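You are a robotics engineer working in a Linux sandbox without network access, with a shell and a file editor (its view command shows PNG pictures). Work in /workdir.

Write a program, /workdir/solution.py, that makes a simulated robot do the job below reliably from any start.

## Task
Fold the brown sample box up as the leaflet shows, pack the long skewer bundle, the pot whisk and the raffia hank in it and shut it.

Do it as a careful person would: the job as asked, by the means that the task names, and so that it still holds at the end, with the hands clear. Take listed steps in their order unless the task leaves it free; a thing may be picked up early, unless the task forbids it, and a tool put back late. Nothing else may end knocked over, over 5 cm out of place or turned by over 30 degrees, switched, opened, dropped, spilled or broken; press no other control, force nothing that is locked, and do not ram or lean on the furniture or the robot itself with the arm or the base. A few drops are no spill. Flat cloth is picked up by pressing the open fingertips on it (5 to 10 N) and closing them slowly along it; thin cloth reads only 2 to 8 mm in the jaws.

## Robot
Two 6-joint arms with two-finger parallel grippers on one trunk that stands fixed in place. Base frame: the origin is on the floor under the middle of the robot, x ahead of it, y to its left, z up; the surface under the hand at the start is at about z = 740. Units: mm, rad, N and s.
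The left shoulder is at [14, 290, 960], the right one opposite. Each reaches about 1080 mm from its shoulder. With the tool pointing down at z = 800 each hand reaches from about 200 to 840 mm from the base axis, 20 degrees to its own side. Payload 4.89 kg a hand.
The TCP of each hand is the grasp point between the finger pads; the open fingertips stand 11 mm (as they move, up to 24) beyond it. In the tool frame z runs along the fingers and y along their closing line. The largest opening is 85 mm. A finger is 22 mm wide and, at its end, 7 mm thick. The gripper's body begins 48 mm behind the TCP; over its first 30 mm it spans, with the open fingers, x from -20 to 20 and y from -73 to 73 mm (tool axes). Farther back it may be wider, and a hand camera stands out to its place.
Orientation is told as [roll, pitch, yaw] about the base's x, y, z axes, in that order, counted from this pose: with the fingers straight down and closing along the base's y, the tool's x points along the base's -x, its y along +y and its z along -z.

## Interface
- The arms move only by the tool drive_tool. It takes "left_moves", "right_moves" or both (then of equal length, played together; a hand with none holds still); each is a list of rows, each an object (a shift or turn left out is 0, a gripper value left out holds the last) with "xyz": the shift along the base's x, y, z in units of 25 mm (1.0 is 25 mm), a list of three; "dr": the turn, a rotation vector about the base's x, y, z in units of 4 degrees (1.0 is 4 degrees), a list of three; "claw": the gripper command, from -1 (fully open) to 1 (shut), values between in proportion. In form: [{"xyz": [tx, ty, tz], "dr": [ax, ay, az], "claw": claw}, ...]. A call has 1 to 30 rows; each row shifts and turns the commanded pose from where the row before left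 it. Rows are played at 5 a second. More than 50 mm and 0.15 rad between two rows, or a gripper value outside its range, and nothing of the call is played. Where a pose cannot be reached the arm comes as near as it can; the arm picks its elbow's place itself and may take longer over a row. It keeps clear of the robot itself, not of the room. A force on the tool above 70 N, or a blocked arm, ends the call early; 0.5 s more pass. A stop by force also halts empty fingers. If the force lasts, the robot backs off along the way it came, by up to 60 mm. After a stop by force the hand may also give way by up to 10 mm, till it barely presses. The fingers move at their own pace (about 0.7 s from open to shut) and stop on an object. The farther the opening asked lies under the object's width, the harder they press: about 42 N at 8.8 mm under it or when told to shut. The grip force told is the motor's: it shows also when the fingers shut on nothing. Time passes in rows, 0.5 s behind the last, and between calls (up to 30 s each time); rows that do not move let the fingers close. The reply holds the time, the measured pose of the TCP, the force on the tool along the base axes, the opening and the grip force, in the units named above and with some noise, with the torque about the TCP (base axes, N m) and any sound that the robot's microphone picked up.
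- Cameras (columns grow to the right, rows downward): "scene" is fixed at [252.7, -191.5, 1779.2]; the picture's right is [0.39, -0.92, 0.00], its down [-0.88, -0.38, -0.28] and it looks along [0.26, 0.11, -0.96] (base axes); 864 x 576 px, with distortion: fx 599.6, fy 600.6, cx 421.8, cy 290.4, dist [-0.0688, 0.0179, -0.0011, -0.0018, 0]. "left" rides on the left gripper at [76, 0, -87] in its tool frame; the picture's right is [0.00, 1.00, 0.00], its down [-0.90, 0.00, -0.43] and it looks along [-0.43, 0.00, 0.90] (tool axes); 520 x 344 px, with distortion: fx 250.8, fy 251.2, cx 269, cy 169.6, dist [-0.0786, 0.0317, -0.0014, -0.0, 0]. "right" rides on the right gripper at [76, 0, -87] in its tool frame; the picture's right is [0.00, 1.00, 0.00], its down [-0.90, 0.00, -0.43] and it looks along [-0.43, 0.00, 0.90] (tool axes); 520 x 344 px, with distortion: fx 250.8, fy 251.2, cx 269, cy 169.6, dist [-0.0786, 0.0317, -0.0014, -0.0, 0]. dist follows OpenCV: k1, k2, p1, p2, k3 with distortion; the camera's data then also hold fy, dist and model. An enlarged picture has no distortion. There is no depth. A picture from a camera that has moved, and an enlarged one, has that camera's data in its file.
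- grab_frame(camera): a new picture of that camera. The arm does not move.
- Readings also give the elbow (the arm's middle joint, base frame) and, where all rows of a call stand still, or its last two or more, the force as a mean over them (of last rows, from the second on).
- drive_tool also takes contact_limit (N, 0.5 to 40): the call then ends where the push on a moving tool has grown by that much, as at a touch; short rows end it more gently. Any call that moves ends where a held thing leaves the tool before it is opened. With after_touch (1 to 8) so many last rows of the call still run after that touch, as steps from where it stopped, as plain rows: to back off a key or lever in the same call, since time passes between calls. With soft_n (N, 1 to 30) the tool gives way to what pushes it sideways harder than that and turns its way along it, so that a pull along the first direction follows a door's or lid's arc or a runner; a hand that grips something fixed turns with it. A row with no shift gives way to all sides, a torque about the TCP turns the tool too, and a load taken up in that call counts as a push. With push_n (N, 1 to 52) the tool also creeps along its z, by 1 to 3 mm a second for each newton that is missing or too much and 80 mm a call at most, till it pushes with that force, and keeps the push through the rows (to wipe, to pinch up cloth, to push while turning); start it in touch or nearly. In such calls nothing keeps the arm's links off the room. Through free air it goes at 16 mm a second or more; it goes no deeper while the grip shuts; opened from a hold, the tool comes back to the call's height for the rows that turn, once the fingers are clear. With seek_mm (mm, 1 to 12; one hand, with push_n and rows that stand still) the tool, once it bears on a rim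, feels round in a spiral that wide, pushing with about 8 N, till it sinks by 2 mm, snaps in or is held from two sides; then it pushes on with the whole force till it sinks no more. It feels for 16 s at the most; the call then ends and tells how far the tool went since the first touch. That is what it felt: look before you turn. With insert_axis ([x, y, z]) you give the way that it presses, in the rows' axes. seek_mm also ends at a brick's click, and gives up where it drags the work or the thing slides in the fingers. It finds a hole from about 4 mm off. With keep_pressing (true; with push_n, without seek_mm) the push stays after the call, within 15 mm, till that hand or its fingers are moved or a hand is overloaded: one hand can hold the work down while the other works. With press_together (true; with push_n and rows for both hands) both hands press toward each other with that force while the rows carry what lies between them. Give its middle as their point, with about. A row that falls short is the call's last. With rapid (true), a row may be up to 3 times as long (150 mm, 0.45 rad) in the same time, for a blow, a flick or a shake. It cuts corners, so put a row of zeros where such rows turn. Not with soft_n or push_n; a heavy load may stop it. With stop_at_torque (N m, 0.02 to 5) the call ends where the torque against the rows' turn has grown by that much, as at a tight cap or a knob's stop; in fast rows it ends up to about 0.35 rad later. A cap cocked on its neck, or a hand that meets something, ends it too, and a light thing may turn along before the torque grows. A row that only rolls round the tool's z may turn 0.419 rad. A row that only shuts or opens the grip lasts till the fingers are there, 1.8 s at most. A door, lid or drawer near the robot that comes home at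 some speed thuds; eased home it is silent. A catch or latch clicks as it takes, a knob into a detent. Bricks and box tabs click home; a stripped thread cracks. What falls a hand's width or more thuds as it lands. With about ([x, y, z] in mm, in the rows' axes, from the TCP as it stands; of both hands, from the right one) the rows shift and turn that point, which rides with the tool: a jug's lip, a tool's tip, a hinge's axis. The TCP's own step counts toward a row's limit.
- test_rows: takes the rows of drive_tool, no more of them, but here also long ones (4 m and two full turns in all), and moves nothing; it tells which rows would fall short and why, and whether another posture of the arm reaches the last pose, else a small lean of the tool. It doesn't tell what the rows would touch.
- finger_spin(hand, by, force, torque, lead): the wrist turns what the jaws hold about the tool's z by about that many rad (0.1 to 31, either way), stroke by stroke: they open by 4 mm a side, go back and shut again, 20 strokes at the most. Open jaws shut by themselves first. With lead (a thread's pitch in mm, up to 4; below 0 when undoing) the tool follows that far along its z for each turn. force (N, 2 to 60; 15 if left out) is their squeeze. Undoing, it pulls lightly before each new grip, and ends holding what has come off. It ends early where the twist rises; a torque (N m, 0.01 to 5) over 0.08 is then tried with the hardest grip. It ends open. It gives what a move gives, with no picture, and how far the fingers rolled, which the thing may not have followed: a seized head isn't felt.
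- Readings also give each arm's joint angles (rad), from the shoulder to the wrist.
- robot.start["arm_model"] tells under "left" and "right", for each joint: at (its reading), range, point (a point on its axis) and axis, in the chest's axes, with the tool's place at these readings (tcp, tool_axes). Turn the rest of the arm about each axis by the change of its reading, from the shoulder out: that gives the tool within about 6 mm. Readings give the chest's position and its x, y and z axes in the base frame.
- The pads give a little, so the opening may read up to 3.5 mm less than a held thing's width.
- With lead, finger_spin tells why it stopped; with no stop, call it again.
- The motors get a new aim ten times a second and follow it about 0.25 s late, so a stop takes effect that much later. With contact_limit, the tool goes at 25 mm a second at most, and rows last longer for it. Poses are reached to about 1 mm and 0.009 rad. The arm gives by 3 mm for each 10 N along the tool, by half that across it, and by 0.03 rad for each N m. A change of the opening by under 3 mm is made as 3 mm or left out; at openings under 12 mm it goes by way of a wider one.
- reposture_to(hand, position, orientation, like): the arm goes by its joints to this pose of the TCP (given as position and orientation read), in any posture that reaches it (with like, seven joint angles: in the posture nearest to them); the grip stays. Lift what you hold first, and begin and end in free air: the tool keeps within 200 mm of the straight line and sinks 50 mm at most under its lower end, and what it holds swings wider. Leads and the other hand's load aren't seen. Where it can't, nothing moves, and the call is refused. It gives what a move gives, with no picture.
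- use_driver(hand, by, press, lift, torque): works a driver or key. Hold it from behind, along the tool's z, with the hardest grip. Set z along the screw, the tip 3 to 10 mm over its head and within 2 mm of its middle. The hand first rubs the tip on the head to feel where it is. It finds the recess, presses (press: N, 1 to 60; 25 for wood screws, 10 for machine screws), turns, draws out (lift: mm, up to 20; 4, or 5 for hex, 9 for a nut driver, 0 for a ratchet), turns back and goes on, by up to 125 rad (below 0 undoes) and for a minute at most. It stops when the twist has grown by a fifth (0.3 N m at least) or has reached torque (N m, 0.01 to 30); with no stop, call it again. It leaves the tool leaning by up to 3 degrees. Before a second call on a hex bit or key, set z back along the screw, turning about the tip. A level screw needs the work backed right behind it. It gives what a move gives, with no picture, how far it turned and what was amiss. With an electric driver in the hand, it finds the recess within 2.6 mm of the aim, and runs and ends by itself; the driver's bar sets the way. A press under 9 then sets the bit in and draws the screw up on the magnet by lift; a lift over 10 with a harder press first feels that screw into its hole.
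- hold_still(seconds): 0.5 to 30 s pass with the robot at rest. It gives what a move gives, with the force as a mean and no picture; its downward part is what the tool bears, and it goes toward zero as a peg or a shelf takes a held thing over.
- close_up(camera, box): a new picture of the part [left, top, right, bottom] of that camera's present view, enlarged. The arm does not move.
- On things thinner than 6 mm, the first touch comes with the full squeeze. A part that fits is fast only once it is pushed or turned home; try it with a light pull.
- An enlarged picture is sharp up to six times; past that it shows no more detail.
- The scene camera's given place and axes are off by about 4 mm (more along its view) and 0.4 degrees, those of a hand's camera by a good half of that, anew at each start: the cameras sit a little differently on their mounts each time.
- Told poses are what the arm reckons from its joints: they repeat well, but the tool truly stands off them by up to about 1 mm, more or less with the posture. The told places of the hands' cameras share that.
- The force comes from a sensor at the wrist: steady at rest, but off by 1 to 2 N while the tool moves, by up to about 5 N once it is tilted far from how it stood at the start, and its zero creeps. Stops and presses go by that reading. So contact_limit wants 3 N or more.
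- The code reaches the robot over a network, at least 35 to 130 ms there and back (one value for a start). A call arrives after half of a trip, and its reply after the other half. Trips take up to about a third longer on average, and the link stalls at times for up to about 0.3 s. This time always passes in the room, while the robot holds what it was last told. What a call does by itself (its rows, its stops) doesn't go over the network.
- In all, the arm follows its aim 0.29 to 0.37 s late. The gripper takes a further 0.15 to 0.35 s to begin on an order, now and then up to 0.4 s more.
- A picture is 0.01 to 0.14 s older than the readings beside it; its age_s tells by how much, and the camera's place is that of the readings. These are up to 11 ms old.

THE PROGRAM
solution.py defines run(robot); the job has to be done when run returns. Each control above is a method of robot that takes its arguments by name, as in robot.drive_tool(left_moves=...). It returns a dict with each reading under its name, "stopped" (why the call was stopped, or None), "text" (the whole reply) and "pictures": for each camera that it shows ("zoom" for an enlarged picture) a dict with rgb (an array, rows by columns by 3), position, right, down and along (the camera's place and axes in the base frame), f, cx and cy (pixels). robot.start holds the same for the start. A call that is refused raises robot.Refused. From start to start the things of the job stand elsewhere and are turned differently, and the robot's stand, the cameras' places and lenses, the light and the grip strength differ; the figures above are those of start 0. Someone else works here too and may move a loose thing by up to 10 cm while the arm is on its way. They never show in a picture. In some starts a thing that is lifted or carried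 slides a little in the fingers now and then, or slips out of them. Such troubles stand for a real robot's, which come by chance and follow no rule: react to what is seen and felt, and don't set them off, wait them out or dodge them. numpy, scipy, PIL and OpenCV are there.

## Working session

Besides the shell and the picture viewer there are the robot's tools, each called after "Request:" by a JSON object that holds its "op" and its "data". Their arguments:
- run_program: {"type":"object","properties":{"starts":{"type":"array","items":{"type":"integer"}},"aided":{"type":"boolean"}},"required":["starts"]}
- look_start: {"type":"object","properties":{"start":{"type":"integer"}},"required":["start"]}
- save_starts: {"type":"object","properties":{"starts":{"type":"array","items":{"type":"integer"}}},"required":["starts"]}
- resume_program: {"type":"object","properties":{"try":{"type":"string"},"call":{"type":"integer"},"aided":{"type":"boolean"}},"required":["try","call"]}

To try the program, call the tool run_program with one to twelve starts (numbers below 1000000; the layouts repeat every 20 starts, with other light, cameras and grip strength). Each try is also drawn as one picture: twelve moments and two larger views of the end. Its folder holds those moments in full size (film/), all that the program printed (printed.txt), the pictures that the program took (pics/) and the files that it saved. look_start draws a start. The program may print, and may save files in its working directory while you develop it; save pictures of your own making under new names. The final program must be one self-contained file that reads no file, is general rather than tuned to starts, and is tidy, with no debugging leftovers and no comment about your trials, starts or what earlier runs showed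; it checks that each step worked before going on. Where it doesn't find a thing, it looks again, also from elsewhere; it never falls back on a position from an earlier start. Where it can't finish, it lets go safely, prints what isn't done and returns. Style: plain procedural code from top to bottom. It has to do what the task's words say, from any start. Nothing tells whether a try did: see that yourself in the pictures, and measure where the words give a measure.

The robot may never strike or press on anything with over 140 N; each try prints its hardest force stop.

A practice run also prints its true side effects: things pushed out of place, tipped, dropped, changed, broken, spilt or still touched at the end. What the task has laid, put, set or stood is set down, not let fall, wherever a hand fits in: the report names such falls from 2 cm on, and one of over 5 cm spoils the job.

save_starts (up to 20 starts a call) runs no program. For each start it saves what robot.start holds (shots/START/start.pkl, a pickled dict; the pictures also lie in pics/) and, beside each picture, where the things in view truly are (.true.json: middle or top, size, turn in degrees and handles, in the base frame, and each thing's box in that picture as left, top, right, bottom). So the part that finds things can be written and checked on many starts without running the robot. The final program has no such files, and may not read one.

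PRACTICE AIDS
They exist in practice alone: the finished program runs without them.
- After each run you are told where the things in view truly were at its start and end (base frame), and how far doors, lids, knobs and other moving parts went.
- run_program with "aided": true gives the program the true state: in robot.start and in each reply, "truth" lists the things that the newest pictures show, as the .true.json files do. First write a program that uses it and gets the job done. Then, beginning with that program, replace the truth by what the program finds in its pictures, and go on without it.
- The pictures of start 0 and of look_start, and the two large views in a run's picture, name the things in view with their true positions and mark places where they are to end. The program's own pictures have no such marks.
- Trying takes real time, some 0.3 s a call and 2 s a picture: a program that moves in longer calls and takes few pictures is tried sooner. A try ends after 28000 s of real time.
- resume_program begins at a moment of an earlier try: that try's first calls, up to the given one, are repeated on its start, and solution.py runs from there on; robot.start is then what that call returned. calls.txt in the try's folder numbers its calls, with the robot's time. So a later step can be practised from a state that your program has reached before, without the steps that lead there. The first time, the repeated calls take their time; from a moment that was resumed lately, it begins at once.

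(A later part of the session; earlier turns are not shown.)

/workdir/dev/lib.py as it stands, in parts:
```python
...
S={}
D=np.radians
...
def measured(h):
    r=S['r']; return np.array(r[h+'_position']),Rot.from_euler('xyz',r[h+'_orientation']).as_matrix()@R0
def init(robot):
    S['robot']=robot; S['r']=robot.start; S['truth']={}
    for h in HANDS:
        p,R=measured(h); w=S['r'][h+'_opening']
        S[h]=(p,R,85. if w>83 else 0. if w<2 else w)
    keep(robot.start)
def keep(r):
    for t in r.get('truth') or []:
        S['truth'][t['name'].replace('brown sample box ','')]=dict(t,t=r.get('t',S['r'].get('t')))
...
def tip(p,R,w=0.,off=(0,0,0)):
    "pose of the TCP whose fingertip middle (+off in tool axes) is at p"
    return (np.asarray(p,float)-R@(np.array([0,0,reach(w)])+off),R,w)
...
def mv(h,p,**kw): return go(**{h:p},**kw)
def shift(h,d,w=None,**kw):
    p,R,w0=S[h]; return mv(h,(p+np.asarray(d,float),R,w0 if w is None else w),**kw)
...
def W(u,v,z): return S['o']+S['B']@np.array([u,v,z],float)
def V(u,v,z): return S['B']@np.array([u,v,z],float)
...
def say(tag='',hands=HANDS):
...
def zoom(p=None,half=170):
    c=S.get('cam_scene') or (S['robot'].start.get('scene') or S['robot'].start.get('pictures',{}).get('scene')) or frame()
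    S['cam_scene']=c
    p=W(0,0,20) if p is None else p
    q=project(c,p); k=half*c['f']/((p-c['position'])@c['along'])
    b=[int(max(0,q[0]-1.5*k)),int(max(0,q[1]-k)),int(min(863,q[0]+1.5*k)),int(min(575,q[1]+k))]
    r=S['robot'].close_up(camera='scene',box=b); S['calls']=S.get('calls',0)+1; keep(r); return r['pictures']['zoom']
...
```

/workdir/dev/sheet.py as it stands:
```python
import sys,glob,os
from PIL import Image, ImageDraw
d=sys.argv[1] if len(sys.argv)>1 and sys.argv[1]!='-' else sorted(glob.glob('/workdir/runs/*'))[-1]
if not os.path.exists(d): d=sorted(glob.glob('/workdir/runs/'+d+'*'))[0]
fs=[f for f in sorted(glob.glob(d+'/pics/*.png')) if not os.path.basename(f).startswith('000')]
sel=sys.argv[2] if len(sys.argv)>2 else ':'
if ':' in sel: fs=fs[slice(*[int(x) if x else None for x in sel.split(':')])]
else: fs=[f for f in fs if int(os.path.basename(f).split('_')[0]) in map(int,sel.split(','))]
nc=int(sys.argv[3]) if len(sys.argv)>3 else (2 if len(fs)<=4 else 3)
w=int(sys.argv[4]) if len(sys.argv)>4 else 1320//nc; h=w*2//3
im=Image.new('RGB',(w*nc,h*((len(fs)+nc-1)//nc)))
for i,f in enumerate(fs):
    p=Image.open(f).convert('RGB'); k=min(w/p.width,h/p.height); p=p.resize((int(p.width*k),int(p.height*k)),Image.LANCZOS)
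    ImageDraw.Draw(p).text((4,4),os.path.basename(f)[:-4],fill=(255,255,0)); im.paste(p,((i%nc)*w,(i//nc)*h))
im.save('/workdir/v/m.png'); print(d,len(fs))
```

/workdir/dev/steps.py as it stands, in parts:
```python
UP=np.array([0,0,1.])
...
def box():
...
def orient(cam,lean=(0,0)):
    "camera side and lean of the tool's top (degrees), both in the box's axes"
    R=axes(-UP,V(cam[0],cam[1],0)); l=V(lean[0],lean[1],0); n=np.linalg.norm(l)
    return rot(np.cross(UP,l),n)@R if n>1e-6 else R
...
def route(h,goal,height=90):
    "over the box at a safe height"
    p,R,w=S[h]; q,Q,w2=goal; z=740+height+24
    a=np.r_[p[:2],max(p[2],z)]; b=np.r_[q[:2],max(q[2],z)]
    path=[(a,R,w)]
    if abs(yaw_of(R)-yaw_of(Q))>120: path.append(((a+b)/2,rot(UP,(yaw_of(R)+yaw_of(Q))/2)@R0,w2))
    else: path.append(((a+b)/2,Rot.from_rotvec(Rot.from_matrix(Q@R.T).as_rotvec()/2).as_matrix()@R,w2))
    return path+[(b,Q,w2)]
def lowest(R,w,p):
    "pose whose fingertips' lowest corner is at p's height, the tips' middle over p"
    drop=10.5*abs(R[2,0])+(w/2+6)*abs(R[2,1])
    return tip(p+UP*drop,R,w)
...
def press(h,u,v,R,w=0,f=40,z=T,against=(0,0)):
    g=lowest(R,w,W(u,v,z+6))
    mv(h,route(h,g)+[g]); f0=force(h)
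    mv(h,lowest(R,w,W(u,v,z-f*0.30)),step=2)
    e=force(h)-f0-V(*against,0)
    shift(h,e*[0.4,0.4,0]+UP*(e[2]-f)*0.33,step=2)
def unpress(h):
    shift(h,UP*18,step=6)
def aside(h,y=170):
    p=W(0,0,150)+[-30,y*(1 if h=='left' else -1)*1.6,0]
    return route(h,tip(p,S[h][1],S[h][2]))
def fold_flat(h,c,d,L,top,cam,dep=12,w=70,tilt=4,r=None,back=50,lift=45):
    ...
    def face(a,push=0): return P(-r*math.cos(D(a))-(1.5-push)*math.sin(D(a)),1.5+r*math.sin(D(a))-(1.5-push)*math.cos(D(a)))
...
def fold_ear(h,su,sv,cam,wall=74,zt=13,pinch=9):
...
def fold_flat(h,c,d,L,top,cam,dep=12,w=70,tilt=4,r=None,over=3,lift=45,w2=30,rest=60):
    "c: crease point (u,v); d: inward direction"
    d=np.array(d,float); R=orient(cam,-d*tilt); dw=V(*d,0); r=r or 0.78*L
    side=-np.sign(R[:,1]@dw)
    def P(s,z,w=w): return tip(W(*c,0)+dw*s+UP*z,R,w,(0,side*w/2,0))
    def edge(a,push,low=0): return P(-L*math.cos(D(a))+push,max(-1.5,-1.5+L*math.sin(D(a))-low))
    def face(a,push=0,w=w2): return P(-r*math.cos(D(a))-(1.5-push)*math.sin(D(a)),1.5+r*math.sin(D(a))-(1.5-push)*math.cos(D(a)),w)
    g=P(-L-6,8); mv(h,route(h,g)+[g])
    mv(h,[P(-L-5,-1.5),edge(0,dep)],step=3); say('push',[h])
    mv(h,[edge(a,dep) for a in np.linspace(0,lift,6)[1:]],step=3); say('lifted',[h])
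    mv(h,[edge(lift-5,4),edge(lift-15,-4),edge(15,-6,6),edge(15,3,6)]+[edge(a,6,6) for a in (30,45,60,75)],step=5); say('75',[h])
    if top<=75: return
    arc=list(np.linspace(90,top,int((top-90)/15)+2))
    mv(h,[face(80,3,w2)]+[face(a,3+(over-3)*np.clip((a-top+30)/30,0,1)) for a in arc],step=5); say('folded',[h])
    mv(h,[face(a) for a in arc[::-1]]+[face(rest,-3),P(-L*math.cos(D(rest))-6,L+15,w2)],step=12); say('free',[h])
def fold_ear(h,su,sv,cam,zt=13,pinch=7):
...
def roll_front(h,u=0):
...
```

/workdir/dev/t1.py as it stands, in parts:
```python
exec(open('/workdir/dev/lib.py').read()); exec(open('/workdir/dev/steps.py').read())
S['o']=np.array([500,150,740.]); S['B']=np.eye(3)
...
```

Request:
{"op": "resume_program", "data": {"try": "018_start0", "call": 10, "aided": true}}

```text
start 0: the program ran to its end; ended at 42 s after 11 calls; force stops 0; side effects: sample box is still touched; sample box left side is still touched; picture: runs/019_start0/film.png
truly, at the start (base frame, mm): brown sample box middle [534.0, 143.0, 741.0], turned 2.0 degrees; long skewer bundle middle [497.0, -311.0, 755.0], turned 41.0 degrees; brown sample box inside top [534.0, 145.0, 743.0], turned 2.0 degrees; pot whisk middle [459.0, -265.0, 753.0], turned 41.0 degrees; raffia hank middle [419.0, -220.0, 753.0], turned 41.0 degrees; napkin middle [795.0, -300.0, 767.0], its own corners [[794.0, -337.0, 740.0], [844.0, -298.0, 741.0], [762.0, -174.0, 749.0], [694.0, -282.0, 740.0]], 22% lying open; brown sample box front wall middle [537.0, 55.0, 741.0], turned to -0.0 degrees (shut 90.0, open 0.0); brown sample box wall top middle [538.0, 33.0, 741.0], turned to -0.0 degrees (shut 90.0, open 0.0); brown sample box inner wall middle [538.0, 11.0, 741.0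], turned to 0.0 degrees (shut 90.0, open 0.0); brown sample box right side middle [664.0, 148.0, 741.0], turned to 0.0 degrees (shut 90.0, open 0.0); brown sample box right front ear middle [667.0, 59.0, 741.0], turned to 0.0 degrees (shut 90.0, open 0.0); brown sample box back wall middle [531.0, 232.0, 741.0], turned to -0.0 degrees (shut 90.0, open 0.0); brown sample box left side middle [403.0, 139.0, 741.0], turned to 0.0 degrees (shut 90.0, open 0.0); brown sample box left front ear middle [407.0, 50.0, 741.0], turned to 0.0 degrees (shut 90.0, open 0.0); goods tray middle [458.0, -266.0, 746.0], turned 41.0 degrees; brown sample box right back ear middle [661.0, 235.0, 741.0], turned to 0.0 degrees (shut 90.0, open 0.0)
truly, at the end (base frame, mm): brown sample box middle [537.0, 143.0, 741.0], turned 2.0 degrees; brown sample box inside top [536.0, 145.0, 743.0], turned 2.0 degrees; raffia hank middle [419.0, -220.0, 753.0], turned 41.0 degrees; brown sample box left side middle [443.0, 141.0, 748.0], turned to 161.3 degrees (shut 90.0, open 0.0); brown sample box left front ear middle [438.0, 70.0, 769.0], turned to -78.9 degrees (shut 90.0, open 0.0); brown sample box left back ear middle [434.0, 210.0, 768.0], turned to -78.9 degrees (shut 90.0, open 0.0); brown sample box front wall middle [539.0, 55.0, 742.0], turned to 0.0 degrees (shut 90.0, open 0.0); brown sample box right side middle [667.0, 147.0, 742.0], turned to 0.0 degrees (shut 90.0, open 0.0); brown sample box wall top middle [540.0, 33.0, 742.0], turned to -0.0 degrees (shut 90.0, open 0.0); brown sample box right front ear middle [669.0, 58.0, 742.0], turned to 0.0 degrees (shut 90.0, open 0.0); brown sample box back wall middle [534.0, 232.0, 741.0], turned to 0.0 degrees (shut 90.0, open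 0.0); brown sample box inner wall middle [540.0, 11.0, 742.0], turned to -0.0 degrees (shut 90.0, open 0.0); brown sample box right back ear middle [664.0, 234.0, 742.0], turned to 0.0 degrees (shut 90.0, open 0.0); brown sample box left lid wing middle [411.0, 314.0, 742.0], turned to 0.0 degrees (shut 90.0, open 0.0); brown sample box lid middle [532.0, 315.0, 742.0], turned to -0.0 degrees (shut 90.0, open 0.0); brown sample box right lid wing middle [653.0, 320.0, 742.0], turned to 0.0 degrees (shut 90.0, open 0.0)
truly, parts that move: brown sample box front wall turns from 90 (shut) to 0 (open) degrees: -0 at the start, -0 to -0 on the way, 0 at the end; brown sample box wall top turns from 90 (shut) to 0 (open) degrees: -0 at the start, -0 to -0 on the way, -0 at the end; brown sample box inner wall turns from 90 (shut) to 0 (open) degrees: 0 at the start, 0 to 0 on the way, -0 at the end; brown sample box right side turns from 90 (shut) to 0 (open) degrees: 0 at the start, 0 to 0 on the way, 0 at the end; brown sample box right front ear turns from 90 (shut) to 0 (open) degrees: 0 at the start, 0 to 0 on the way, 0 at the end; brown sample box back wall turns from 90 (shut) to 0 (open) degrees: -0 at the start, -0 to -0 on the way, 0 at the end; brown sample box left side turns from 90 (shut) to 0 (open) degrees: 0 at the start, 0 to 161.4 on the way, 161.3 at the end; brown sample box left front ear turns from 90 (shut) to 0 (open) degrees: 0 at the start, -78.9 to 0 on the way, -78.9 at the end
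[0] hold: L(-69.9,-0.6,12.2) F(-4.7,0.5,15.6) w31 e(1,-0,-5) |536,143,2 LS=160 LFE=-76 LBE=-76
[0] hold: L(-69.9,-0.6,12.1) F(-4.5,0.1,15.8) w31 e(1,-0,-5) |536,143,2 LS=160 LFE=-76 LBE=-76
[0] hold: L(-69.9,-0.6,12.1) F(-4.6,0.4,15.5) w31 e(1,-0,-5) |536,143,2 LS=160 LFE=-77 LBE=-77
[4] (3, 0, 0): L(-67.9,-0.4,12.6) F(-6.7,1.2,18.1) w31 e(-0,0,-5) |536,143,2 LS=160 LFE=-78 LBE=-78
[5] (3, 0, 0): L(-67.2,-0.5,12.3) F(-14.1,0.1,18.1) w32 e(-2,-0,-5) |536,143,2 LS=161 LFE=-79 LBE=-79
[6] (0, 0, -3): L(-67.1,-0.5,12.1) F(-13.8,2.1,23.3) w32 |537,143,2 LS=161 LFE=-79 LBE=-79
[7] (-3, 0, 0): L(-67.4,-0.5,12.3) F(-9.4,1.1,23.6) w32 |537,143,2 LS=161 LFE=-79 LBE=-79
[8] (0, 0, -3): L(-67.5,-0.5,12.0) F(-8.8,1.7,29.8) w32 |537,143,2 LS=161 LFE=-79 LBE=-79
```

```bash
cd /workdir; python3 dev/sheet.py - -2:
```

```text
/workdir/runs/019_start0 2
```

View /workdir/v/m.png

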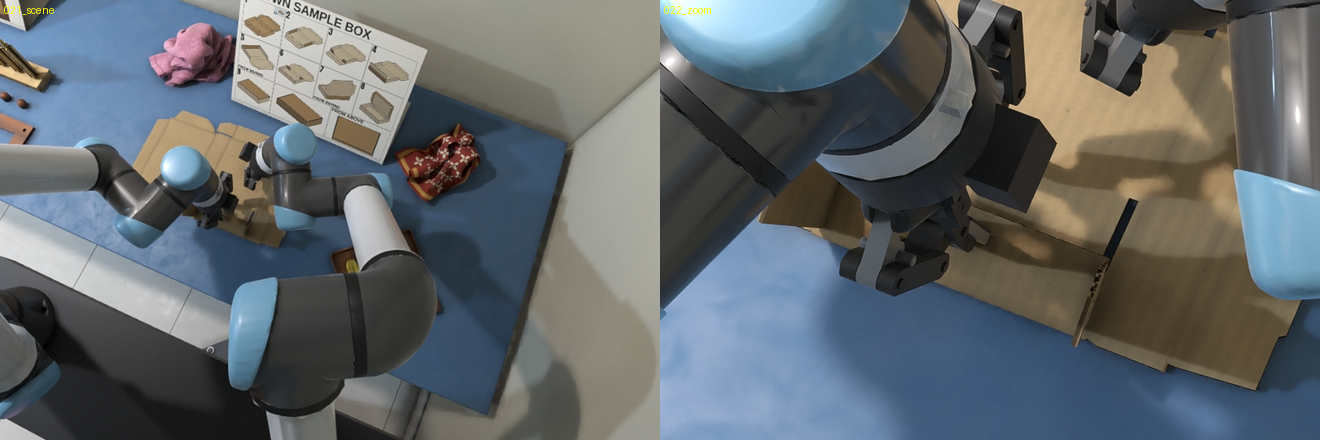

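```bash
cd /workdir; python3 - <<'EOF'
s=open('dev/steps.py').read()
s=s.replace("for a in arc],step=5); say('folded',[h])\n    mv(h,[face(a) for a in arc[::-1]]+[face(rest","for a in arc]+[face(top,over)]*7,step=5); say('folded',[h])\n    mv(h,[face(a) for a in arc[::-1]]+[face(rest")
open('dev/steps.py','w').write(s)
EOF
cat > solution.py <<'EOF'
exec(open('/workdir/dev/lib.py').read()); exec(open('/workdir/dev/steps.py').read())
def run(robot):
    init(robot); box()
    for su in (-1,1):
        box(); press('right',-su*45,-8,orient((0,-1),(0,-28)),against=(-su*4,0)); say('held',['right'])
        fold_flat('left',(su*111.5,0),(-su,0),38.3,162,(0,1),over=9)
        mv('left',aside('left',120)); unpress('right')
    mv('right',aside('right',120))
    box(); press('left',0,45,orient((0,1),(0,28)),f=35)
    for su in (-1,1):
        box(); fold_ear('right',su,-1,(0,-1))
    say('ears'); box()
    fold_flat('right',(0,-69),(0,1),81.5,75,(-1,0),dep=9,w=50)
    shift('right',V(0,-45,0),step=10); say('back')
    roll_front('right')
    mv('right',aside('right')); say('end'); zoom()
EOF
```

```text
(no output)
```

Request:
{"op": "resume_program", "data": {"try": "009_start0", "call": 2, "aided": true}}

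```text
start 0: the program ran to its end; ended at 165 s after 68 calls; force stops 0; side effects: sample box is still touched; picture: runs/020_start0/film.png
truly, at the start (base frame, mm): brown sample box middle [534.0, 143.0, 741.0], turned 2.0 degrees; long skewer bundle middle [497.0, -311.0, 755.0], turned 41.0 degrees; brown sample box inside top [534.0, 145.0, 743.0], turned 2.0 degrees; pot whisk middle [459.0, -265.0, 753.0], turned 41.0 degrees; raffia hank middle [419.0, -220.0, 753.0], turned 41.0 degrees; napkin middle [795.0, -300.0, 767.0], its own corners [[794.0, -337.0, 740.0], [844.0, -298.0, 741.0], [762.0, -174.0, 749.0], [694.0, -282.0, 740.0]], 22% lying open; brown sample box front wall middle [537.0, 55.0, 741.0], turned to -0.0 degrees (shut 90.0, open 0.0); brown sample box wall top middle [538.0, 33.0, 741.0], turned to -0.0 degrees (shut 90.0, open 0.0); brown sample box inner wall middle [538.0, 11.0, 741.0], turned to 0.0 degrees (shut 90.0, open 0.0); brown sample box right side middle [664.0, 148.0, 741.0], turned to 0.0 degrees (shut 90.0, open 0.0); brown sample box right front ear middle [667.0, 59.0, 741.0], turned to 0.0 degrees (shut 90.0, open 0.0); brown sample box back wall middle [531.0, 232.0, 741.0], turned to -0.0 degrees (shut 90.0, open 0.0); brown sample box left side middle [403.0, 139.0, 741.0], turned to 0.0 degrees (shut 90.0, open 0.0); brown sample box left front ear middle [407.0, 50.0, 741.0], turned to 0.0 degrees (shut 90.0, open 0.0); goods tray middle [458.0, -266.0, 746.0], turned 41.0 degrees; brown sample box right back ear middle [661.0, 235.0, 741.0], turned to 0.0 degrees (shut 90.0, open 0.0)
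truly, at the end (base frame, mm): brown sample box middle [530.0, 144.0, 741.0], turned 2.0 degrees; long skewer bundle middle [497.0, -311.0, 755.0], turned 41.0 degrees; brown sample box inside top [530.0, 146.0, 743.0], turned 2.0 degrees; pot whisk middle [459.0, -265.0, 753.0], turned 41.0 degrees; raffia hank middle [419.0, -220.0, 753.0], turned 41.0 degrees; brown sample box back wall middle [528.0, 233.0, 741.0], turned to 0.0 degrees (shut 90.0, open 0.0); brown sample box lid middle [525.0, 316.0, 741.0], turned to 0.0 degrees (shut 90.0, open 0.0); brown sample box left side middle [415.0, 141.0, 760.0], turned to 79.8 degrees (shut 90.0, open 0.0); brown sample box right side middle [645.0, 148.0, 760.0], turned to 78.9 degrees (shut 90.0, open 0.0); brown sample box left back ear middle [400.0, 224.0, 758.0], turned to -36.2 degrees (shut 90.0, open 0.0); brown sample box right back ear middle [654.0, 232.0, 758.0], turned to -32.5 degrees (shut 90.0, open 0.0); brown sample box front wall middle [533.0, 56.0, 742.0], turned to 1.0 degrees (shut 90.0, open 0.0); brown sample box left front ear middle [441.0, 77.0, 764.0], turned to 93.6 degrees (shut 90.0, open 0.0); brown sample box right front ear middle [624.0, 83.0, 765.0], turned to 93.7 degrees (shut 90.0, open 0.0); brown sample box wall top middle [534.0, 34.0, 742.0], turned to 1.3 degrees (shut 90.0, open 0.0); brown sample box left lid wing middle [404.0, 314.0, 742.0], turned to 0.0 degrees (shut 90.0, open 0.0)
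truly, parts that move: brown sample box front wall turns from 90 (shut) to 0 (open) degrees: -0 at the start, -0 to 1 on the way, 1 at the end; brown sample box wall top turns from 90 (shut) to 0 (open) degrees: -0 at the start, -0 to 1.3 on the way, 1.3 at the end; brown sample box inner wall turns from 90 (shut) to 0 (open) degrees: 0 at the start, 0 to 1.3 on the way, 1.3 at the end; brown sample box right side turns from 90 (shut) to 0 (open) degrees: 0 at the start, 0 to 157.5 on the way, 78.9 at the end; brown sample box right front ear turns from 90 (shut) to 0 (open) degrees: 0 at the start, -65.8 to 172 on the way, 93.7 at the end; brown sample box back wall turns from 90 (shut) to 0 (open) degrees: -0 at the start, -0 to -0 on the way, 0 at the end; brown sample box left side turns from 90 (shut) to 0 (open) degrees: 0 at the start, 0 to 159.8 on the way, 79.8 at the end; brown sample box left front ear turns from 90 (shut) to 0 (open) degrees: 0 at the start, -75.7 to 172 on the way, 93.6 at the end
0.1,0.4,-0.5) w24 |530,143,2 LS=80 RS=79 LFE=94 RFE=94 LBE=-36 RBE=-33
[40] push: R(0.1,-123.0,1.1) F(-0.7,-13.9,2.7) w52 e(0,-6,1) |530,143,2 LS=80 RS=79 LFE=94 RFE=94 LBE=-36 RBE=-33
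  STOP: stopped in row 4 (right hand): the held thing left the tool; the commanded pose is now the measured one
[42] lifted: R(1.1,-92.3,58.2) F(-0.1,-0.2,-0.6) w50 |530,144,2 LS=80 RS=79 LFE=94 RFE=94 LBE=-36 RBE=-32 FW=1 WT=1 IW=1
[44] 75: R(0.4,-59.4,72.7) F(-0.1,-0.1,-0.8) w50 |530,144,2 LS=80 RS=79 LFE=94 RFE=94 LBE=-36 RBE=-32 FW=1 WT=1 IW=1
[45] back: L(-0.4,45.7,7.7) F(1.2,-0.0,4.6) w0 R(1.1,-103.9,73.0) F(0.0,0.1,-0.5) w50 |530,144,2 LS=80 RS=79 LFE=94 RFE=94 LBE=-36 RBE=-32 FW=1 WT=1 IW=1
[47] chain85: R(1.2,-97.8,63.4) F(-0.9,-0.7,-0.3) w34 |530,144,2 LS=80 RS=79 LFE=94 RFE=94 LBE=-36 RBE=-32 FW=1 WT=1 IW=1
[48] over15: R(0.9,-82.7,63.1) F(-0.9,-1.0,-0.2) w34 |530,144,2 LS=80 RS=79 LFE=94 RFE=94 LBE=-36 RBE=-32 FW=1 WT=1 IW=1
[49] over45: R(1.4,-67.2,56.0) F(-0.6,-0.9,0.1) w34 |530,144,2 LS=80 RS=79 LFE=94 RFE=94 LBE=-36 RBE=-32 FW=1 WT=1 IW=1
[50] over70: R(0.5,-57.7,45.3) F(-0.7,-0.5,-0.1) w34 |530,144,2 LS=80 RS=79 LFE=94 RFE=94 LBE=-36 RBE=-32 FW=1 WT=1 IW=1
[51] over90: R(0.6,-53.4,35.4) F(-0.7,-0.9,0.1) w34 |530,144,2 LS=80 RS=79 LFE=94 RFE=94 LBE=-36 RBE=-32 FW=1 WT=1 IW=1
[52] down33: R(1.5,-53.6,28.8) F(-0.5,-0.4,0.1) w31 |530,144,2 LS=80 RS=79 LFE=94 RFE=94 LBE=-36 RBE=-32 FW=1 WT=1 IW=1
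[53] down25: R(1.0,-54.0,22.6) F(-0.3,-0.1,-0.3) w31 |530,144,2 LS=80 RS=79 LFE=94 RFE=94 LBE=-36 RBE=-32 FW=1 WT=1 IW=1
[54] down16: R(1.0,-54.4,15.4) F(-0.1,-0.5,-0.7) w31 |530,144,2 LS=80 RS=79 LFE=94 RFE=94 LBE=-36 RBE=-32 FW=1 WT=1 IW=1
[56] w24: R(1.6,-66.2,14.7) F(0.3,0.4,-0.3) w24 |530,144,2 LS=80 RS=79 LFE=94 RFE=94 LBE=-36 RBE=-32 FW=1 WT=1 IW=1
[58] w18: R(1.5,-66.2,14.5) F(0.2,0.6,-0.3) w18 |530,144,2 LS=80 RS=79 LFE=94 RFE=94 LBE=-36 RBE=-32 FW=1 WT=1 IW=1
[60] w13: R(1.5,-66.2,14.4) F(0.1,0.5,-0.6) w13 |530,144,2 LS=80 RS=79 LFE=94 RFE=94 LBE=-36 RBE=-32 FW=1 WT=1 IW=1
[62] w9: R(1.4,-66.3,14.4) F(0.3,0.5,-0.5) w8 |530,144,2 LS=80 RS=79 LFE=94 RFE=94 LBE=-36 RBE=-32 FW=1 WT=1 IW=1
[64] w4: R(2.1,-65.9,14.6) F(0.1,0.3,-0.6) w4 |530,144,2 LS=80 RS=79 LFE=94 RFE=94 LBE=-36 RBE=-32 FW=1 WT=1 IW=1
[66] free: R(1.7,-66.2,60.6) F(0.3,-0.3,-0.6) w24 |530,144,2 LS=80 RS=79 LFE=94 RFE=94 LBE=-36 RBE=-32 FW=1 WT=1 IW=1
[67] end: L(-0.4,45.7,7.6) F(2.3,-0.7,4.6) w0 R(-37.7,-271.0,150.7) F(0.3,0.3,-0.5) w24 |530,144,2 LS=80 RS=79 LFE=94 RFE=94 LBE=-36 RBE=-32 FW=1 WT=1
```

```bash
cd /workdir; python3 dev/sheet.py - -1: 1 900
```

```text
/workdir/runs/020_start0 1
```

View /workdir/v/m.png

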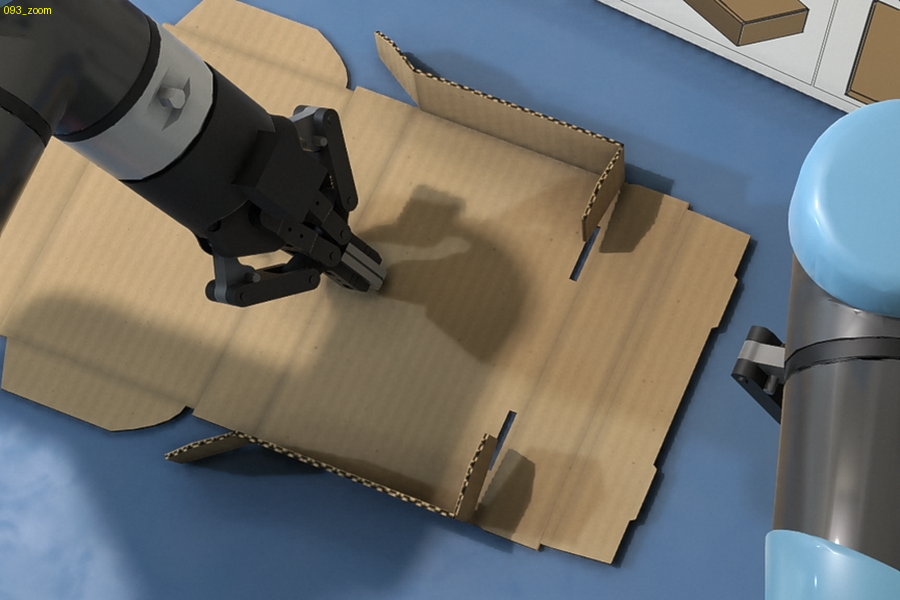

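```bash
cd /workdir; cut -c1-150 runs/020_start0/printed.txt | head -26; sed -n 38,48p runs/020_start0/calls.txt
```

```text
[3] held: R(45.1,-8.0,7.6) F(1.4,0.4,33.6) w0 e(4,1,17) |534,143,2 
[5] push: L(-110.4,-0.3,1.0) F(-18.7,-1.5,3.4) w73 e(-7,-1,0) |536,143,2 
[6] lifted: L(-96.8,-0.3,29.9) F(-11.8,1.0,6.2) w72 e(-5,-0,2) |537,143,2 LS=49
[7] 75: L(-82.7,-0.8,33.2) F(-3.7,-0.2,0.7) w71 |537,143,2 LS=77
[8] folded: L(-67.0,-0.7,12.3) F(-4.4,-0.7,15.8) w30 e(-1,-1,8) |537,143,2 LS=160 LFE=-76 LBE=-76
[9] free: L(-123.4,-0.1,55.3) F(-0.1,-1.3,-0.1) w30 |537,143,2 LS=84 LFE=-36 LBE=-36
[14] held: R(-44.9,-8.1,7.8) F(-7.4,-0.9,36.2) w0 e(1,0,17) |532,143,1 LS=84 LFE=-36 LBE=-36
[16] push: L(109.0,0.3,4.3) F(20.2,0.5,1.0) w73 e(6,0,3) |530,143,2 LS=84 RS=5 LFE=-36 LBE=-36
[17] lifted: L(94.0,0.2,31.7) F(9.4,2.0,5.5) w72 e(2,0,4) |530,143,2 LS=84 RS=54 LFE=-36 LBE=-36
[18] 75: L(80.0,-0.2,32.0) F(3.5,-1.6,-2.4) w70 |530,143,2 LS=84 RS=81 LFE=-36 LBE=-36
[19] folded: L(68.9,-0.4,12.5) F(4.4,0.0,13.9) w31 e(3,-0,8) |530,143,2 LS=84 RS=158 LFE=-36 RFE=-66 LBE=-36 RBE=-66
[20] free: L(121.1,0.2,54.6) F(0.4,0.6,0.4) w30 |530,143,2 LS=84 RS=82 LFE=-36 RFE=-33 LBE=-36 RBE=-33
[28] ear90: R(-116.0,-66.2,13.2) F(0.2,-0.5,-0.6) w61 |531,143,2 LS=88 RS=82 LFE=113 LBE=-36 RBE=-33
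[29] ear130: R(-114.3,-42.3,13.1) F(0.5,-0.3,-0.6) w40 |531,143,2 LS=81 RS=82 LFE=153 LBE=-36 RBE=-33
[31] pinched: R(-109.3,-40.3,13.2) F(3.2,0.8,-0.5) w8 |530,143,2 LS=89 RS=82 LFE=172 LBE=-36 RBE=-33
[32] free: R(-112.0,-40.3,55.9) F(-0.2,0.3,-0.6) w24 |530,143,2 LS=80 RS=82 LFE=94 LBE=-36 RBE=-33
[34] ear90: R(114.8,-66.0,13.3) F(0.2,-0.6,0.2) w60 |530,143,2 LS=80 RS=88 LFE=94 RFE=113 LBE=-36 RBE=-33
[35] ear130: R(112.9,-42.5,13.6) F(-0.2,-0.7,-0.1) w40 |530,143,2 LS=80 RS=80 LFE=94 RFE=149 LBE=-36 RBE=-33
[37] pinched: R(109.9,-40.4,13.4) F(0.3,-0.4,-0.5) w8 |530,143,2 LS=80 RS=89 LFE=94 RFE=172 LBE=-36 RBE=-33
[38] free: R(111.0,-39.9,55.7) F(0.1,0.4,-0.5) w24 |530,143,2 LS=80 RS=79 LFE=94 RFE=94 LBE=-36 RBE=-33
[38] ears: L(-0.5,45.2,6.8) F(2.2,-1.5,32.8) w0 e(2,1,12) R(111.0,-39.9,55.7) F(0.1,0.4,-0.5) w24 |530,143,2 LS=80 RS=79 LFE=94 RFE=94 LBE=-36 RBE=-33
[40] push: R(0.1,-123.0,1.1) F(-0.7,-13.9,2.7) w52 e(0,-6,1) |530,143,2 LS=80 RS=79 LFE=94 RFE=94 LBE=-36 RBE=-33
  STOP: stopped in row 4 (right hand): the held thing left the tool; the commanded pose is now the measured one
[42] lifted: R(1.1,-92.3,58.2) F(-0.1,-0.2,-0.6) w50 |530,144,2 LS=80 RS=79 LFE=94 RFE=94 LBE=-36 RBE=-32 FW=1 WT=1 IW=1
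[44] 75: R(0.4,-59.4,72.7) F(-0.1,-0.1,-0.8) w50 |530,144,2 LS=80 RS=79 LFE=94 RFE=94 LBE=-36 RBE=-32 FW=1 WT=1 IW=1
[45] back: L(-0.4,45.7,7.7) F(1.2,-0.0,4.6) w0 R(1.1,-103.9,73.0) F(0.0,0.1,-0.5) w50 |530,144,2 LS=80 RS=79 LFE=94 RFE=94 LBE=-36 RBE=-32 FW=1 WT=1 I
38 105.1 s drive_tool
39 106.0 s drive_tool
40 108.0 s drive_tool
41 112.0 s drive_tool
42 114.6 s drive_tool
43 116.3 s drive_tool
44 122.0 s drive_tool
45 128.9 s drive_tool
46 130.5 s drive_tool
47 132.2 s drive_tool
48 134.2 s drive_tool
```

```bash
cd /workdir
cat >> dev/steps.py <<'EOF'
def hold(h,f):
    r=S['robot'].drive_tool(**{h+'_moves':[{}]*8},push_n=f,insert_axis=[0,0,-1],keep_pressing=True)
    S['r']=r; keep(r); S['calls']=S.get('calls',0)+1; S[h]=(*measured(h),S[h][2])
    if r['stopped']: print('  STOP',r['stopped'])
def press(h,u,v,R,w=0,f=36,z=T,against=(0,0)):
    g=lowest(R,w,W(u,v,z+6))
    mv(h,route(h,g)+[g]); mv(h,lowest(R,w,W(u,v,z)),step=3); hold(h,f)
def wait(t):
    S['r']=S['robot'].hold_still(seconds=t); keep(S['r']); S['calls']=S.get('calls',0)+1
EOF
cat > solution.py <<'EOF'
exec(open('/workdir/dev/lib.py').read()); exec(open('/workdir/dev/steps.py').read())
def run(robot):
    init(robot); box()
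    shift('left',UP*25,step=6); say('up',['left']); S['left']=(*measured('left'),0)
    press('left',0,45,orient((0,1),(0,28))); say('held',['left']); print(S['r']['text'][-300:])
    fold_flat('right',(0,-69),(0,1),81.5,75,(-1,0),dep=9,w=70,tilt=5)
    shift('right',V(0,-45,0),step=10); say('back')
    if S['truth']['front wall']['now']<10: return
    roll_front('right')
    mv('right',aside('right')); say('end'); zoom()
EOF
```

```text
(no output)
```

Request:
{"op": "resume_program", "data": {"try": "020_start0", "call": 40, "aided": true}}

```text
start 0: the program ran to its end; ended at 139 s after 10 calls; force stops 0; side effects: sample box is still touched; picture: runs/021_start0/film.png
truly, at the start (base frame, mm): brown sample box middle [534.0, 143.0, 741.0], turned 2.0 degrees; long skewer bundle middle [497.0, -311.0, 755.0], turned 41.0 degrees; brown sample box inside top [534.0, 145.0, 743.0], turned 2.0 degrees; pot whisk middle [459.0, -265.0, 753.0], turned 41.0 degrees; raffia hank middle [419.0, -220.0, 753.0], turned 41.0 degrees; napkin middle [795.0, -300.0, 767.0], its own corners [[794.0, -337.0, 740.0], [844.0, -298.0, 741.0], [762.0, -174.0, 749.0], [694.0, -282.0, 740.0]], 22% lying open; brown sample box front wall middle [537.0, 55.0, 741.0], turned to -0.0 degrees (shut 90.0, open 0.0); brown sample box wall top middle [538.0, 33.0, 741.0], turned to -0.0 degrees (shut 90.0, open 0.0); brown sample box inner wall middle [538.0, 11.0, 741.0], turned to 0.0 degrees (shut 90.0, open 0.0); brown sample box right side middle [664.0, 148.0, 741.0], turned to 0.0 degrees (shut 90.0, open 0.0); brown sample box right front ear middle [667.0, 59.0, 741.0], turned to 0.0 degrees (shut 90.0, open 0.0); brown sample box back wall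 middle [531.0, 232.0, 741.0], turned to -0.0 degrees (shut 90.0, open 0.0); brown sample box left side middle [403.0, 139.0, 741.0], turned to 0.0 degrees (shut 90.0, open 0.0); brown sample box left front ear middle [407.0, 50.0, 741.0], turned to 0.0 degrees (shut 90.0, open 0.0); goods tray middle [458.0, -266.0, 746.0], turned 41.0 degrees; brown sample box right back ear middle [661.0, 235.0, 741.0], turned to 0.0 degrees (shut 90.0, open 0.0)
truly, at the end (base frame, mm): brown sample box middle [530.0, 144.0, 741.0], turned 1.0 degrees; long skewer bundle middle [497.0, -311.0, 755.0], turned 41.0 degrees; brown sample box inside top [530.0, 145.0, 743.0], turned 1.0 degrees; pot whisk middle [459.0, -265.0, 753.0], turned 41.0 degrees; raffia hank middle [419.0, -220.0, 753.0], turned 41.0 degrees; brown sample box back wall middle [528.0, 232.0, 742.0], turned to 0.0 degrees (shut 90.0, open 0.0); brown sample box wall top middle [533.0, 33.0, 746.0], turned to -1.2 degrees (shut 90.0, open 0.0); brown sample box front wall middle [533.0, 56.0, 744.0], turned to 6.0 degrees (shut 90.0, open 0.0); brown sample box inner wall middle [534.0, 12.0, 747.0], turned to -0.8 degrees (shut 90.0, open 0.0); brown sample box lid middle [526.0, 315.0, 742.0], turned to -0.0 degrees (shut 90.0, open 0.0); brown sample box right front ear middle [624.0, 82.0, 765.0], turned to 93.7 degrees (shut 90.0, open 0.0); brown sample box left front ear middle [440.0, 77.0, 764.0], turned to 93.6 degrees (shut 90.0, open 0.0); brown sample box right side middle [645.0, 147.0, 760.0], turned to 78.9 degrees (shut 90.0, open 0.0); brown sample box right back ear middle [655.0, 231.0, 758.0], turned to -32.6 degrees (shut 90.0, open 0.0); brown sample box left side middle [415.0, 141.0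, 760.0], turned to 79.8 degrees (shut 90.0, open 0.0); brown sample box left back ear middle [401.0, 224.0, 758.0], turned to -36.2 degrees (shut 90.0, open 0.0)
truly, parts that move: brown sample box front wall turns from 90 (shut) to 0 (open) degrees: -0 at the start, -0 to 6 on the way, 6 at the end; brown sample box wall top turns from 90 (shut) to 0 (open) degrees: -0 at the start, -1.2 to -0 on the way, -1.2 at the end; brown sample box inner wall turns from 90 (shut) to 0 (open) degrees: 0 at the start, -0.8 to 0 on the way, -0.8 at the end; brown sample box right side turns from 90 (shut) to 0 (open) degrees: 0 at the start, 0 to 157.5 on the way, 78.9 at the end; brown sample box right front ear turns from 90 (shut) to 0 (open) degrees: 0 at the start, -65.8 to 172 on the way, 93.7 at the end; brown sample box back wall turns from 90 (shut) to 0 (open) degrees: -0 at the start, -0 to -0 on the way, 0 at the end; brown sample box left side turns from 90 (shut) to 0 (open) degrees: 0 at the start, 0 to 159.8 on the way, 79.8 at the end; brown sample box left front ear turns from 90 (shut) to 0 (open) degrees: 0 at the start, -75.7 to 172 on the way, 93.6 at the end
[1] up: L(-3.2,44.1,19.8) F(1.5,-1.1,-0.7) w0 e(-2,-1,-12) |529,142,2 LS=80 RS=79 LFE=94 RFE=94 LBE=-36 RBE=-33
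[4] held: L(-0.7,45.3,7.1) F(-5.1,-1.5,35.0) w0 |529,142,2 LS=80 RS=79 LFE=94 RFE=94 LBE=-36 RBE=-33
inger_force: 0.0
right_joint angles: [0.564, 0.864, 0.0, 1.171, 2.035, 1.573, -1.042]
right_elbow: [329.0, -240.7, 1235.9]
left joints allow a turn about the tool's z of: [1.396, -4.538]
chest position: [-0.7, -0.1, 959.9]
chest axes: [[1.0, 0.0, 0.0007], [0.0, 1.0, 0.0003], [-0.0007, -0.0003, 1.0]]
[6] push: R(0.7,-113.1,2.2) F(0.5,-15.9,2.8) w72 e(1,-6,1) |530,143,2 LS=80 RS=79 LFE=94 RFE=94 LBE=-36 RBE=-33
[7] lifted: R(0.2,-83.1,59.2) F(0.3,-0.2,-0.3) w70 |530,144,2 LS=80 RS=79 LFE=94 RFE=94 LBE=-36 RBE=-33 FW=6 WT=-1 IW=-1
[9] 75: R(0.6,-49.8,73.8) F(-0.4,-0.4,-0.7) w70 |530,144,1 LS=80 RS=79 LFE=94 RFE=94 LBE=-36 RBE=-33 FW=6 WT=-1 IW=-1
[10] back: L(1.2,46.6,7.0) F(-0.6,1.7,36.2) w0 R(1.0,-94.6,73.9) F(-0.4,0.5,-0.6) w70 |530,144,1 LS=80 RS=79 LFE=94 RFE=94 LBE=-36 RBE=-33 FW=6 WT=-1 IW=-1
```

```bash
cd /workdir; python3 dev/sheet.py - -1: 1 900; head -12 $(ls -d runs/* | tail -1)/printed.txt | cut -c1-200
```

```text
[1] up: L(-3.2,44.1,19.8) F(1.5,-1.1,-0.7) w0 e(-2,-1,-12) |529,142,2 LS=80 RS=79 LFE=94 RFE=94 LBE=-36 RBE=-33
[4] held: L(-0.7,45.3,7.1) F(-5.1,-1.5,35.0) w0 |529,142,2 LS=80 RS=79 LFE=94 RFE=94 LBE=-36 RBE=-33
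inger_force: 0.0
right_joint angles: [0.564, 0.864, 0.0, 1.171, 2.035, 1.573, -1.042]
right_elbow: [329.0, -240.7, 1235.9]
left joints allow a turn about the tool's z of: [1.396, -4.538]
chest position: [-0.7, -0.1, 959.9]
chest axes: [[1.0, 0.0, 0.0007], [0.0, 1.0, 0.0003], [-0.0007, -0.0003, 1.0]]
[6] push: R(0.7,-113.1,2.2) F(0.5,-15.9,2.8) w72 e(1,-6,1) |530,143,2 LS=80 RS=79 LFE=94 RFE=94 LBE=-36 RBE=-33
[7] lifted: R(0.2,-83.1,59.2) F(0.3,-0.2,-0.3) w70 |530,144,2 LS=80 RS=79 LFE=94 RFE=94 LBE=-36 RBE=-33 FW=6 WT=-1 IW=-1
[9] 75: R(0.6,-49.8,73.8) F(-0.4,-0.4,-0.7) w70 |530,144,1 LS=80 RS=79 LFE=94 RFE=94 LBE=-36 RBE=-33 FW=6 WT=-1 IW=-1
[10] back: L(1.2,46.6,7.0) F(-0.6,1.7,36.2) w0 R(1.0,-94.6,73.9) F(-0.4,0.5,-0.6) w70 |530,144,1 LS=80 RS=79 LFE=94 RFE=94 LBE=-36 RBE=-33 FW=6 WT=-1 IW=-1Traceback (most recent call last):
    fh = fp.fileno()
         ^^^^^^^^^
AttributeError: '_idat' object has no attribute 'fileno'

During handling of the above exception, another exception occurred:

Traceback (most recent call last):
  File "/workdir/dev/sheet.py", line 15, in <module>
    im.save('/workdir/v/m.png'); print(d,len(fs))
    ~~~~~~~^^^^^^^^^^^^^^^^^^^^
ValueError: cannot write empty image
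```

View /workdir/v/m.png

```bash
cd /workdir
cat > solution.py <<'EOF'
exec(open('/workdir/dev/lib.py').read()); exec(open('/workdir/dev/steps.py').read())
def run(robot):
    init(robot); box()
    h='right'; c=(0,-69); L=81.5; w=70; dep=9
    d=np.array([0,1.]); R=orient((-1,0),-d*5); dw=V(*d,0); side=-np.sign(R[:,1]@dw)
    def P(s,z): return tip(W(*c,0)+dw*s+UP*z,R,w,(0,side*w/2,0))
    def edge(a,push,low=0): return P(-L*math.cos(D(a))+push,-1.5+L*math.sin(D(a))-low)
    g=P(-L-6,8); mv(h,route(h,g)+[g])
    mv(h,[P(-L-5,-1.5),edge(0,dep)],step=3); say('push',[h])
    for a in (4,8,12,16,20,25,30,40): mv(h,edge(a,dep),step=3); say('a%d'%a,[h])
EOF
tail -9 runs/021_start0/calls.txt
```

```text
42 112.5 s drive_tool
43 113.6 s drive_tool
44 115.9 s drive_tool
45 119.9 s drive_tool
46 122.5 s drive_tool
47 128.4 s drive_tool
48 135.3 s drive_tool
49 136.9 s drive_tool
50 138.8 s drive_tool
```

Request:
{"op": "resume_program", "data": {"try": "021_start0", "call": 44, "aided": true}}

```text
start 0: the program ran to its end; ended at 132 s after 10 calls; force stops 0; side effects: sample box is still touched; picture: runs/022_start0/film.png
truly, at the start (base frame, mm): brown sample box middle [534.0, 143.0, 741.0], turned 2.0 degrees; long skewer bundle middle [497.0, -311.0, 755.0], turned 41.0 degrees; brown sample box inside top [534.0, 145.0, 743.0], turned 2.0 degrees; pot whisk middle [459.0, -265.0, 753.0], turned 41.0 degrees; raffia hank middle [419.0, -220.0, 753.0], turned 41.0 degrees; napkin middle [795.0, -300.0, 767.0], its own corners [[794.0, -337.0, 740.0], [844.0, -298.0, 741.0], [762.0, -174.0, 749.0], [694.0, -282.0, 740.0]], 22% lying open; brown sample box front wall middle [537.0, 55.0, 741.0], turned to -0.0 degrees (shut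 90.0, open 0.0); brown sample box wall top middle [538.0, 33.0, 741.0], turned to -0.0 degrees (shut 90.0, open 0.0); brown sample box inner wall middle [538.0, 11.0, 741.0], turned to 0.0 degrees (shut 90.0, open 0.0); brown sample box right side middle [664.0, 148.0, 741.0], turned to 0.0 degrees (shut 90.0, open 0.0); brown sample box right front ear middle [667.0, 59.0, 741.0], turned to 0.0 degrees (shut 90.0, open 0.0); brown sample box back wall middle [531.0, 232.0, 741.0], turned to -0.0 degrees (shut 90.0, open 0.0); brown sample box left side middle [403.0, 139.0, 741.0], turned to 0.0 degrees (shut 90.0, open 0.0); brown sample box left front ear middle [407.0, 50.0, 741.0], turned to 0.0 degrees (shut 90.0, open 0.0); goods tray middle [458.0, -266.0, 746.0], turned 41.0 degrees; brown sample box right back ear middle [661.0, 235.0, 741.0], turned to 0.0 degrees (shut 90.0, open 0.0)
truly, at the end (base frame, mm): brown sample box middle [530.0, 144.0, 741.0], turned 2.0 degrees; long skewer bundle middle [497.0, -311.0, 755.0], turned 41.0 degrees; brown sample box inside top [530.0, 146.0, 743.0], turned 2.0 degrees; brown sample box back wall middle [528.0, 232.0, 741.0], turned to 0.0 degrees (shut 90.0, open 0.0); brown sample box front wall middle [532.0, 56.0, 743.0], turned to 5.2 degrees (shut 90.0, open 0.0); brown sample box wall top middle [533.0, 34.0, 745.0], turned to -1.1 degrees (shut 90.0, open 0.0); brown sample box inner wall middle [533.0, 12.0, 747.0], turned to -0.7 degrees (shut 90.0, open 0.0); brown sample box left front ear middle [440.0, 77.0, 764.0], turned to 93.6 degrees (shut 90.0, open 0.0); brown sample box right front ear middle [624.0, 82.0, 765.0], turned to 93.7 degrees (shut 90.0, open 0.0); brown sample box lid middle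 [525.0, 315.0, 742.0], turned to -0.0 degrees (shut 90.0, open 0.0); brown sample box right side middle [645.0, 147.0, 760.0], turned to 78.9 degrees (shut 90.0, open 0.0); brown sample box right back ear middle [654.0, 231.0, 758.0], turned to -32.6 degrees (shut 90.0, open 0.0); brown sample box left side middle [415.0, 141.0, 760.0], turned to 79.8 degrees (shut 90.0, open 0.0); brown sample box left back ear middle [400.0, 224.0, 758.0], turned to -36.2 degrees (shut 90.0, open 0.0); brown sample box right lid wing middle [646.0, 321.0, 742.0], turned to 0.0 degrees (shut 90.0, open 0.0); brown sample box left lid wing middle [404.0, 315.0, 742.0], turned to 0.0 degrees (shut 90.0, open 0.0)
truly, parts that move: brown sample box front wall turns from 90 (shut) to 0 (open) degrees: -0 at the start, -0 to 17.9 on the way, 5.2 at the end; brown sample box wall top turns from 90 (shut) to 0 (open) degrees: -0 at the start, -1.1 to 12.8 on the way, -1.1 at the end; brown sample box inner wall turns from 90 (shut) to 0 (open) degrees: 0 at the start, -0.7 to 11.2 on the way, -0.7 at the end; brown sample box right side turns from 90 (shut) to 0 (open) degrees: 0 at the start, 0 to 78.9 on the way, 78.9 at the end; brown sample box right front ear turns from 90 (shut) to 0 (open) degrees: 0 at the start, 0 to 93.8 on the way, 93.7 at the end; brown sample box back wall turns from 90 (shut) to 0 (open) degrees: -0 at the start, -0 to -0 on the way, 0 at the end; brown sample box left side turns from 90 (shut) to 0 (open) degrees: 0 at the start, 0 to 79.8 on the way, 79.8 at the end; brown sample box left front ear turns from 90 (shut) to 0 (open) degrees: 0 at the start, 0 to 93.6 on the way, 93.6 at the end
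[2] push: R(1.0,-112.8,2.2) F(-0.4,-13.5,4.1) w72 e(1,-6,1) |529,142,2 LS=80 RS=79 LFE=94 RFE=94 LBE=-36 RBE=-33
[3] a4: R(0.8,-112.1,6.5) F(0.5,-13.8,-0.4) w72 e(1,-6,-1) |530,143,2 LS=80 RS=79 LFE=94 RFE=94 LBE=-36 RBE=-33 FW=1 WT=1 IW=1
[4] a8: R(1.3,-111.1,11.6) F(0.2,-13.3,0.2) w72 e(2,-5,-1) |530,143,2 LS=80 RS=79 LFE=94 RFE=94 LBE=-36 RBE=-33 FW=3 WT=4 IW=3
[5] a12: R(1.1,-109.9,17.5) F(0.8,-12.4,0.5) w72 e(1,-5,-1) |530,143,2 LS=80 RS=79 LFE=94 RFE=94 LBE=-36 RBE=-33 FW=5 WT=6 IW=5
[6] a16: R(0.9,-107.9,23.9) F(1.6,-11.0,0.9) w72 e(1,-4,-0) |530,144,2 LS=80 RS=79 LFE=94 RFE=94 LBE=-36 RBE=-33 FW=8 WT=8 IW=7
[7] a20: R(1.0,-106.0,29.0) F(1.6,-9.8,0.1) w71 e(1,-4,-0) |530,144,2 LS=80 RS=79 LFE=94 RFE=94 LBE=-36 RBE=-33 FW=10 WT=10 IW=9
[8] a25: R(1.1,-103.2,35.2) F(0.5,-8.8,0.0) w71 e(1,-4,-1) |530,144,2 LS=80 RS=79 LFE=94 RFE=94 LBE=-36 RBE=-33 FW=14 WT=11 IW=10
[9] a30: R(0.9,-99.5,41.8) F(-0.3,-8.5,0.7) w71 e(1,-4,-0) |530,144,2 LS=80 RS=79 LFE=94 RFE=94 LBE=-36 RBE=-33 FW=18 WT=13 IW=11
[10] a40: R(0.4,-88.5,53.3) F(-0.1,-0.5,-0.6) w70 |530,144,2 LS=80 RS=79 LFE=94 RFE=94 LBE=-36 RBE=-33 FW=5 WT=-1 IW=-1
```

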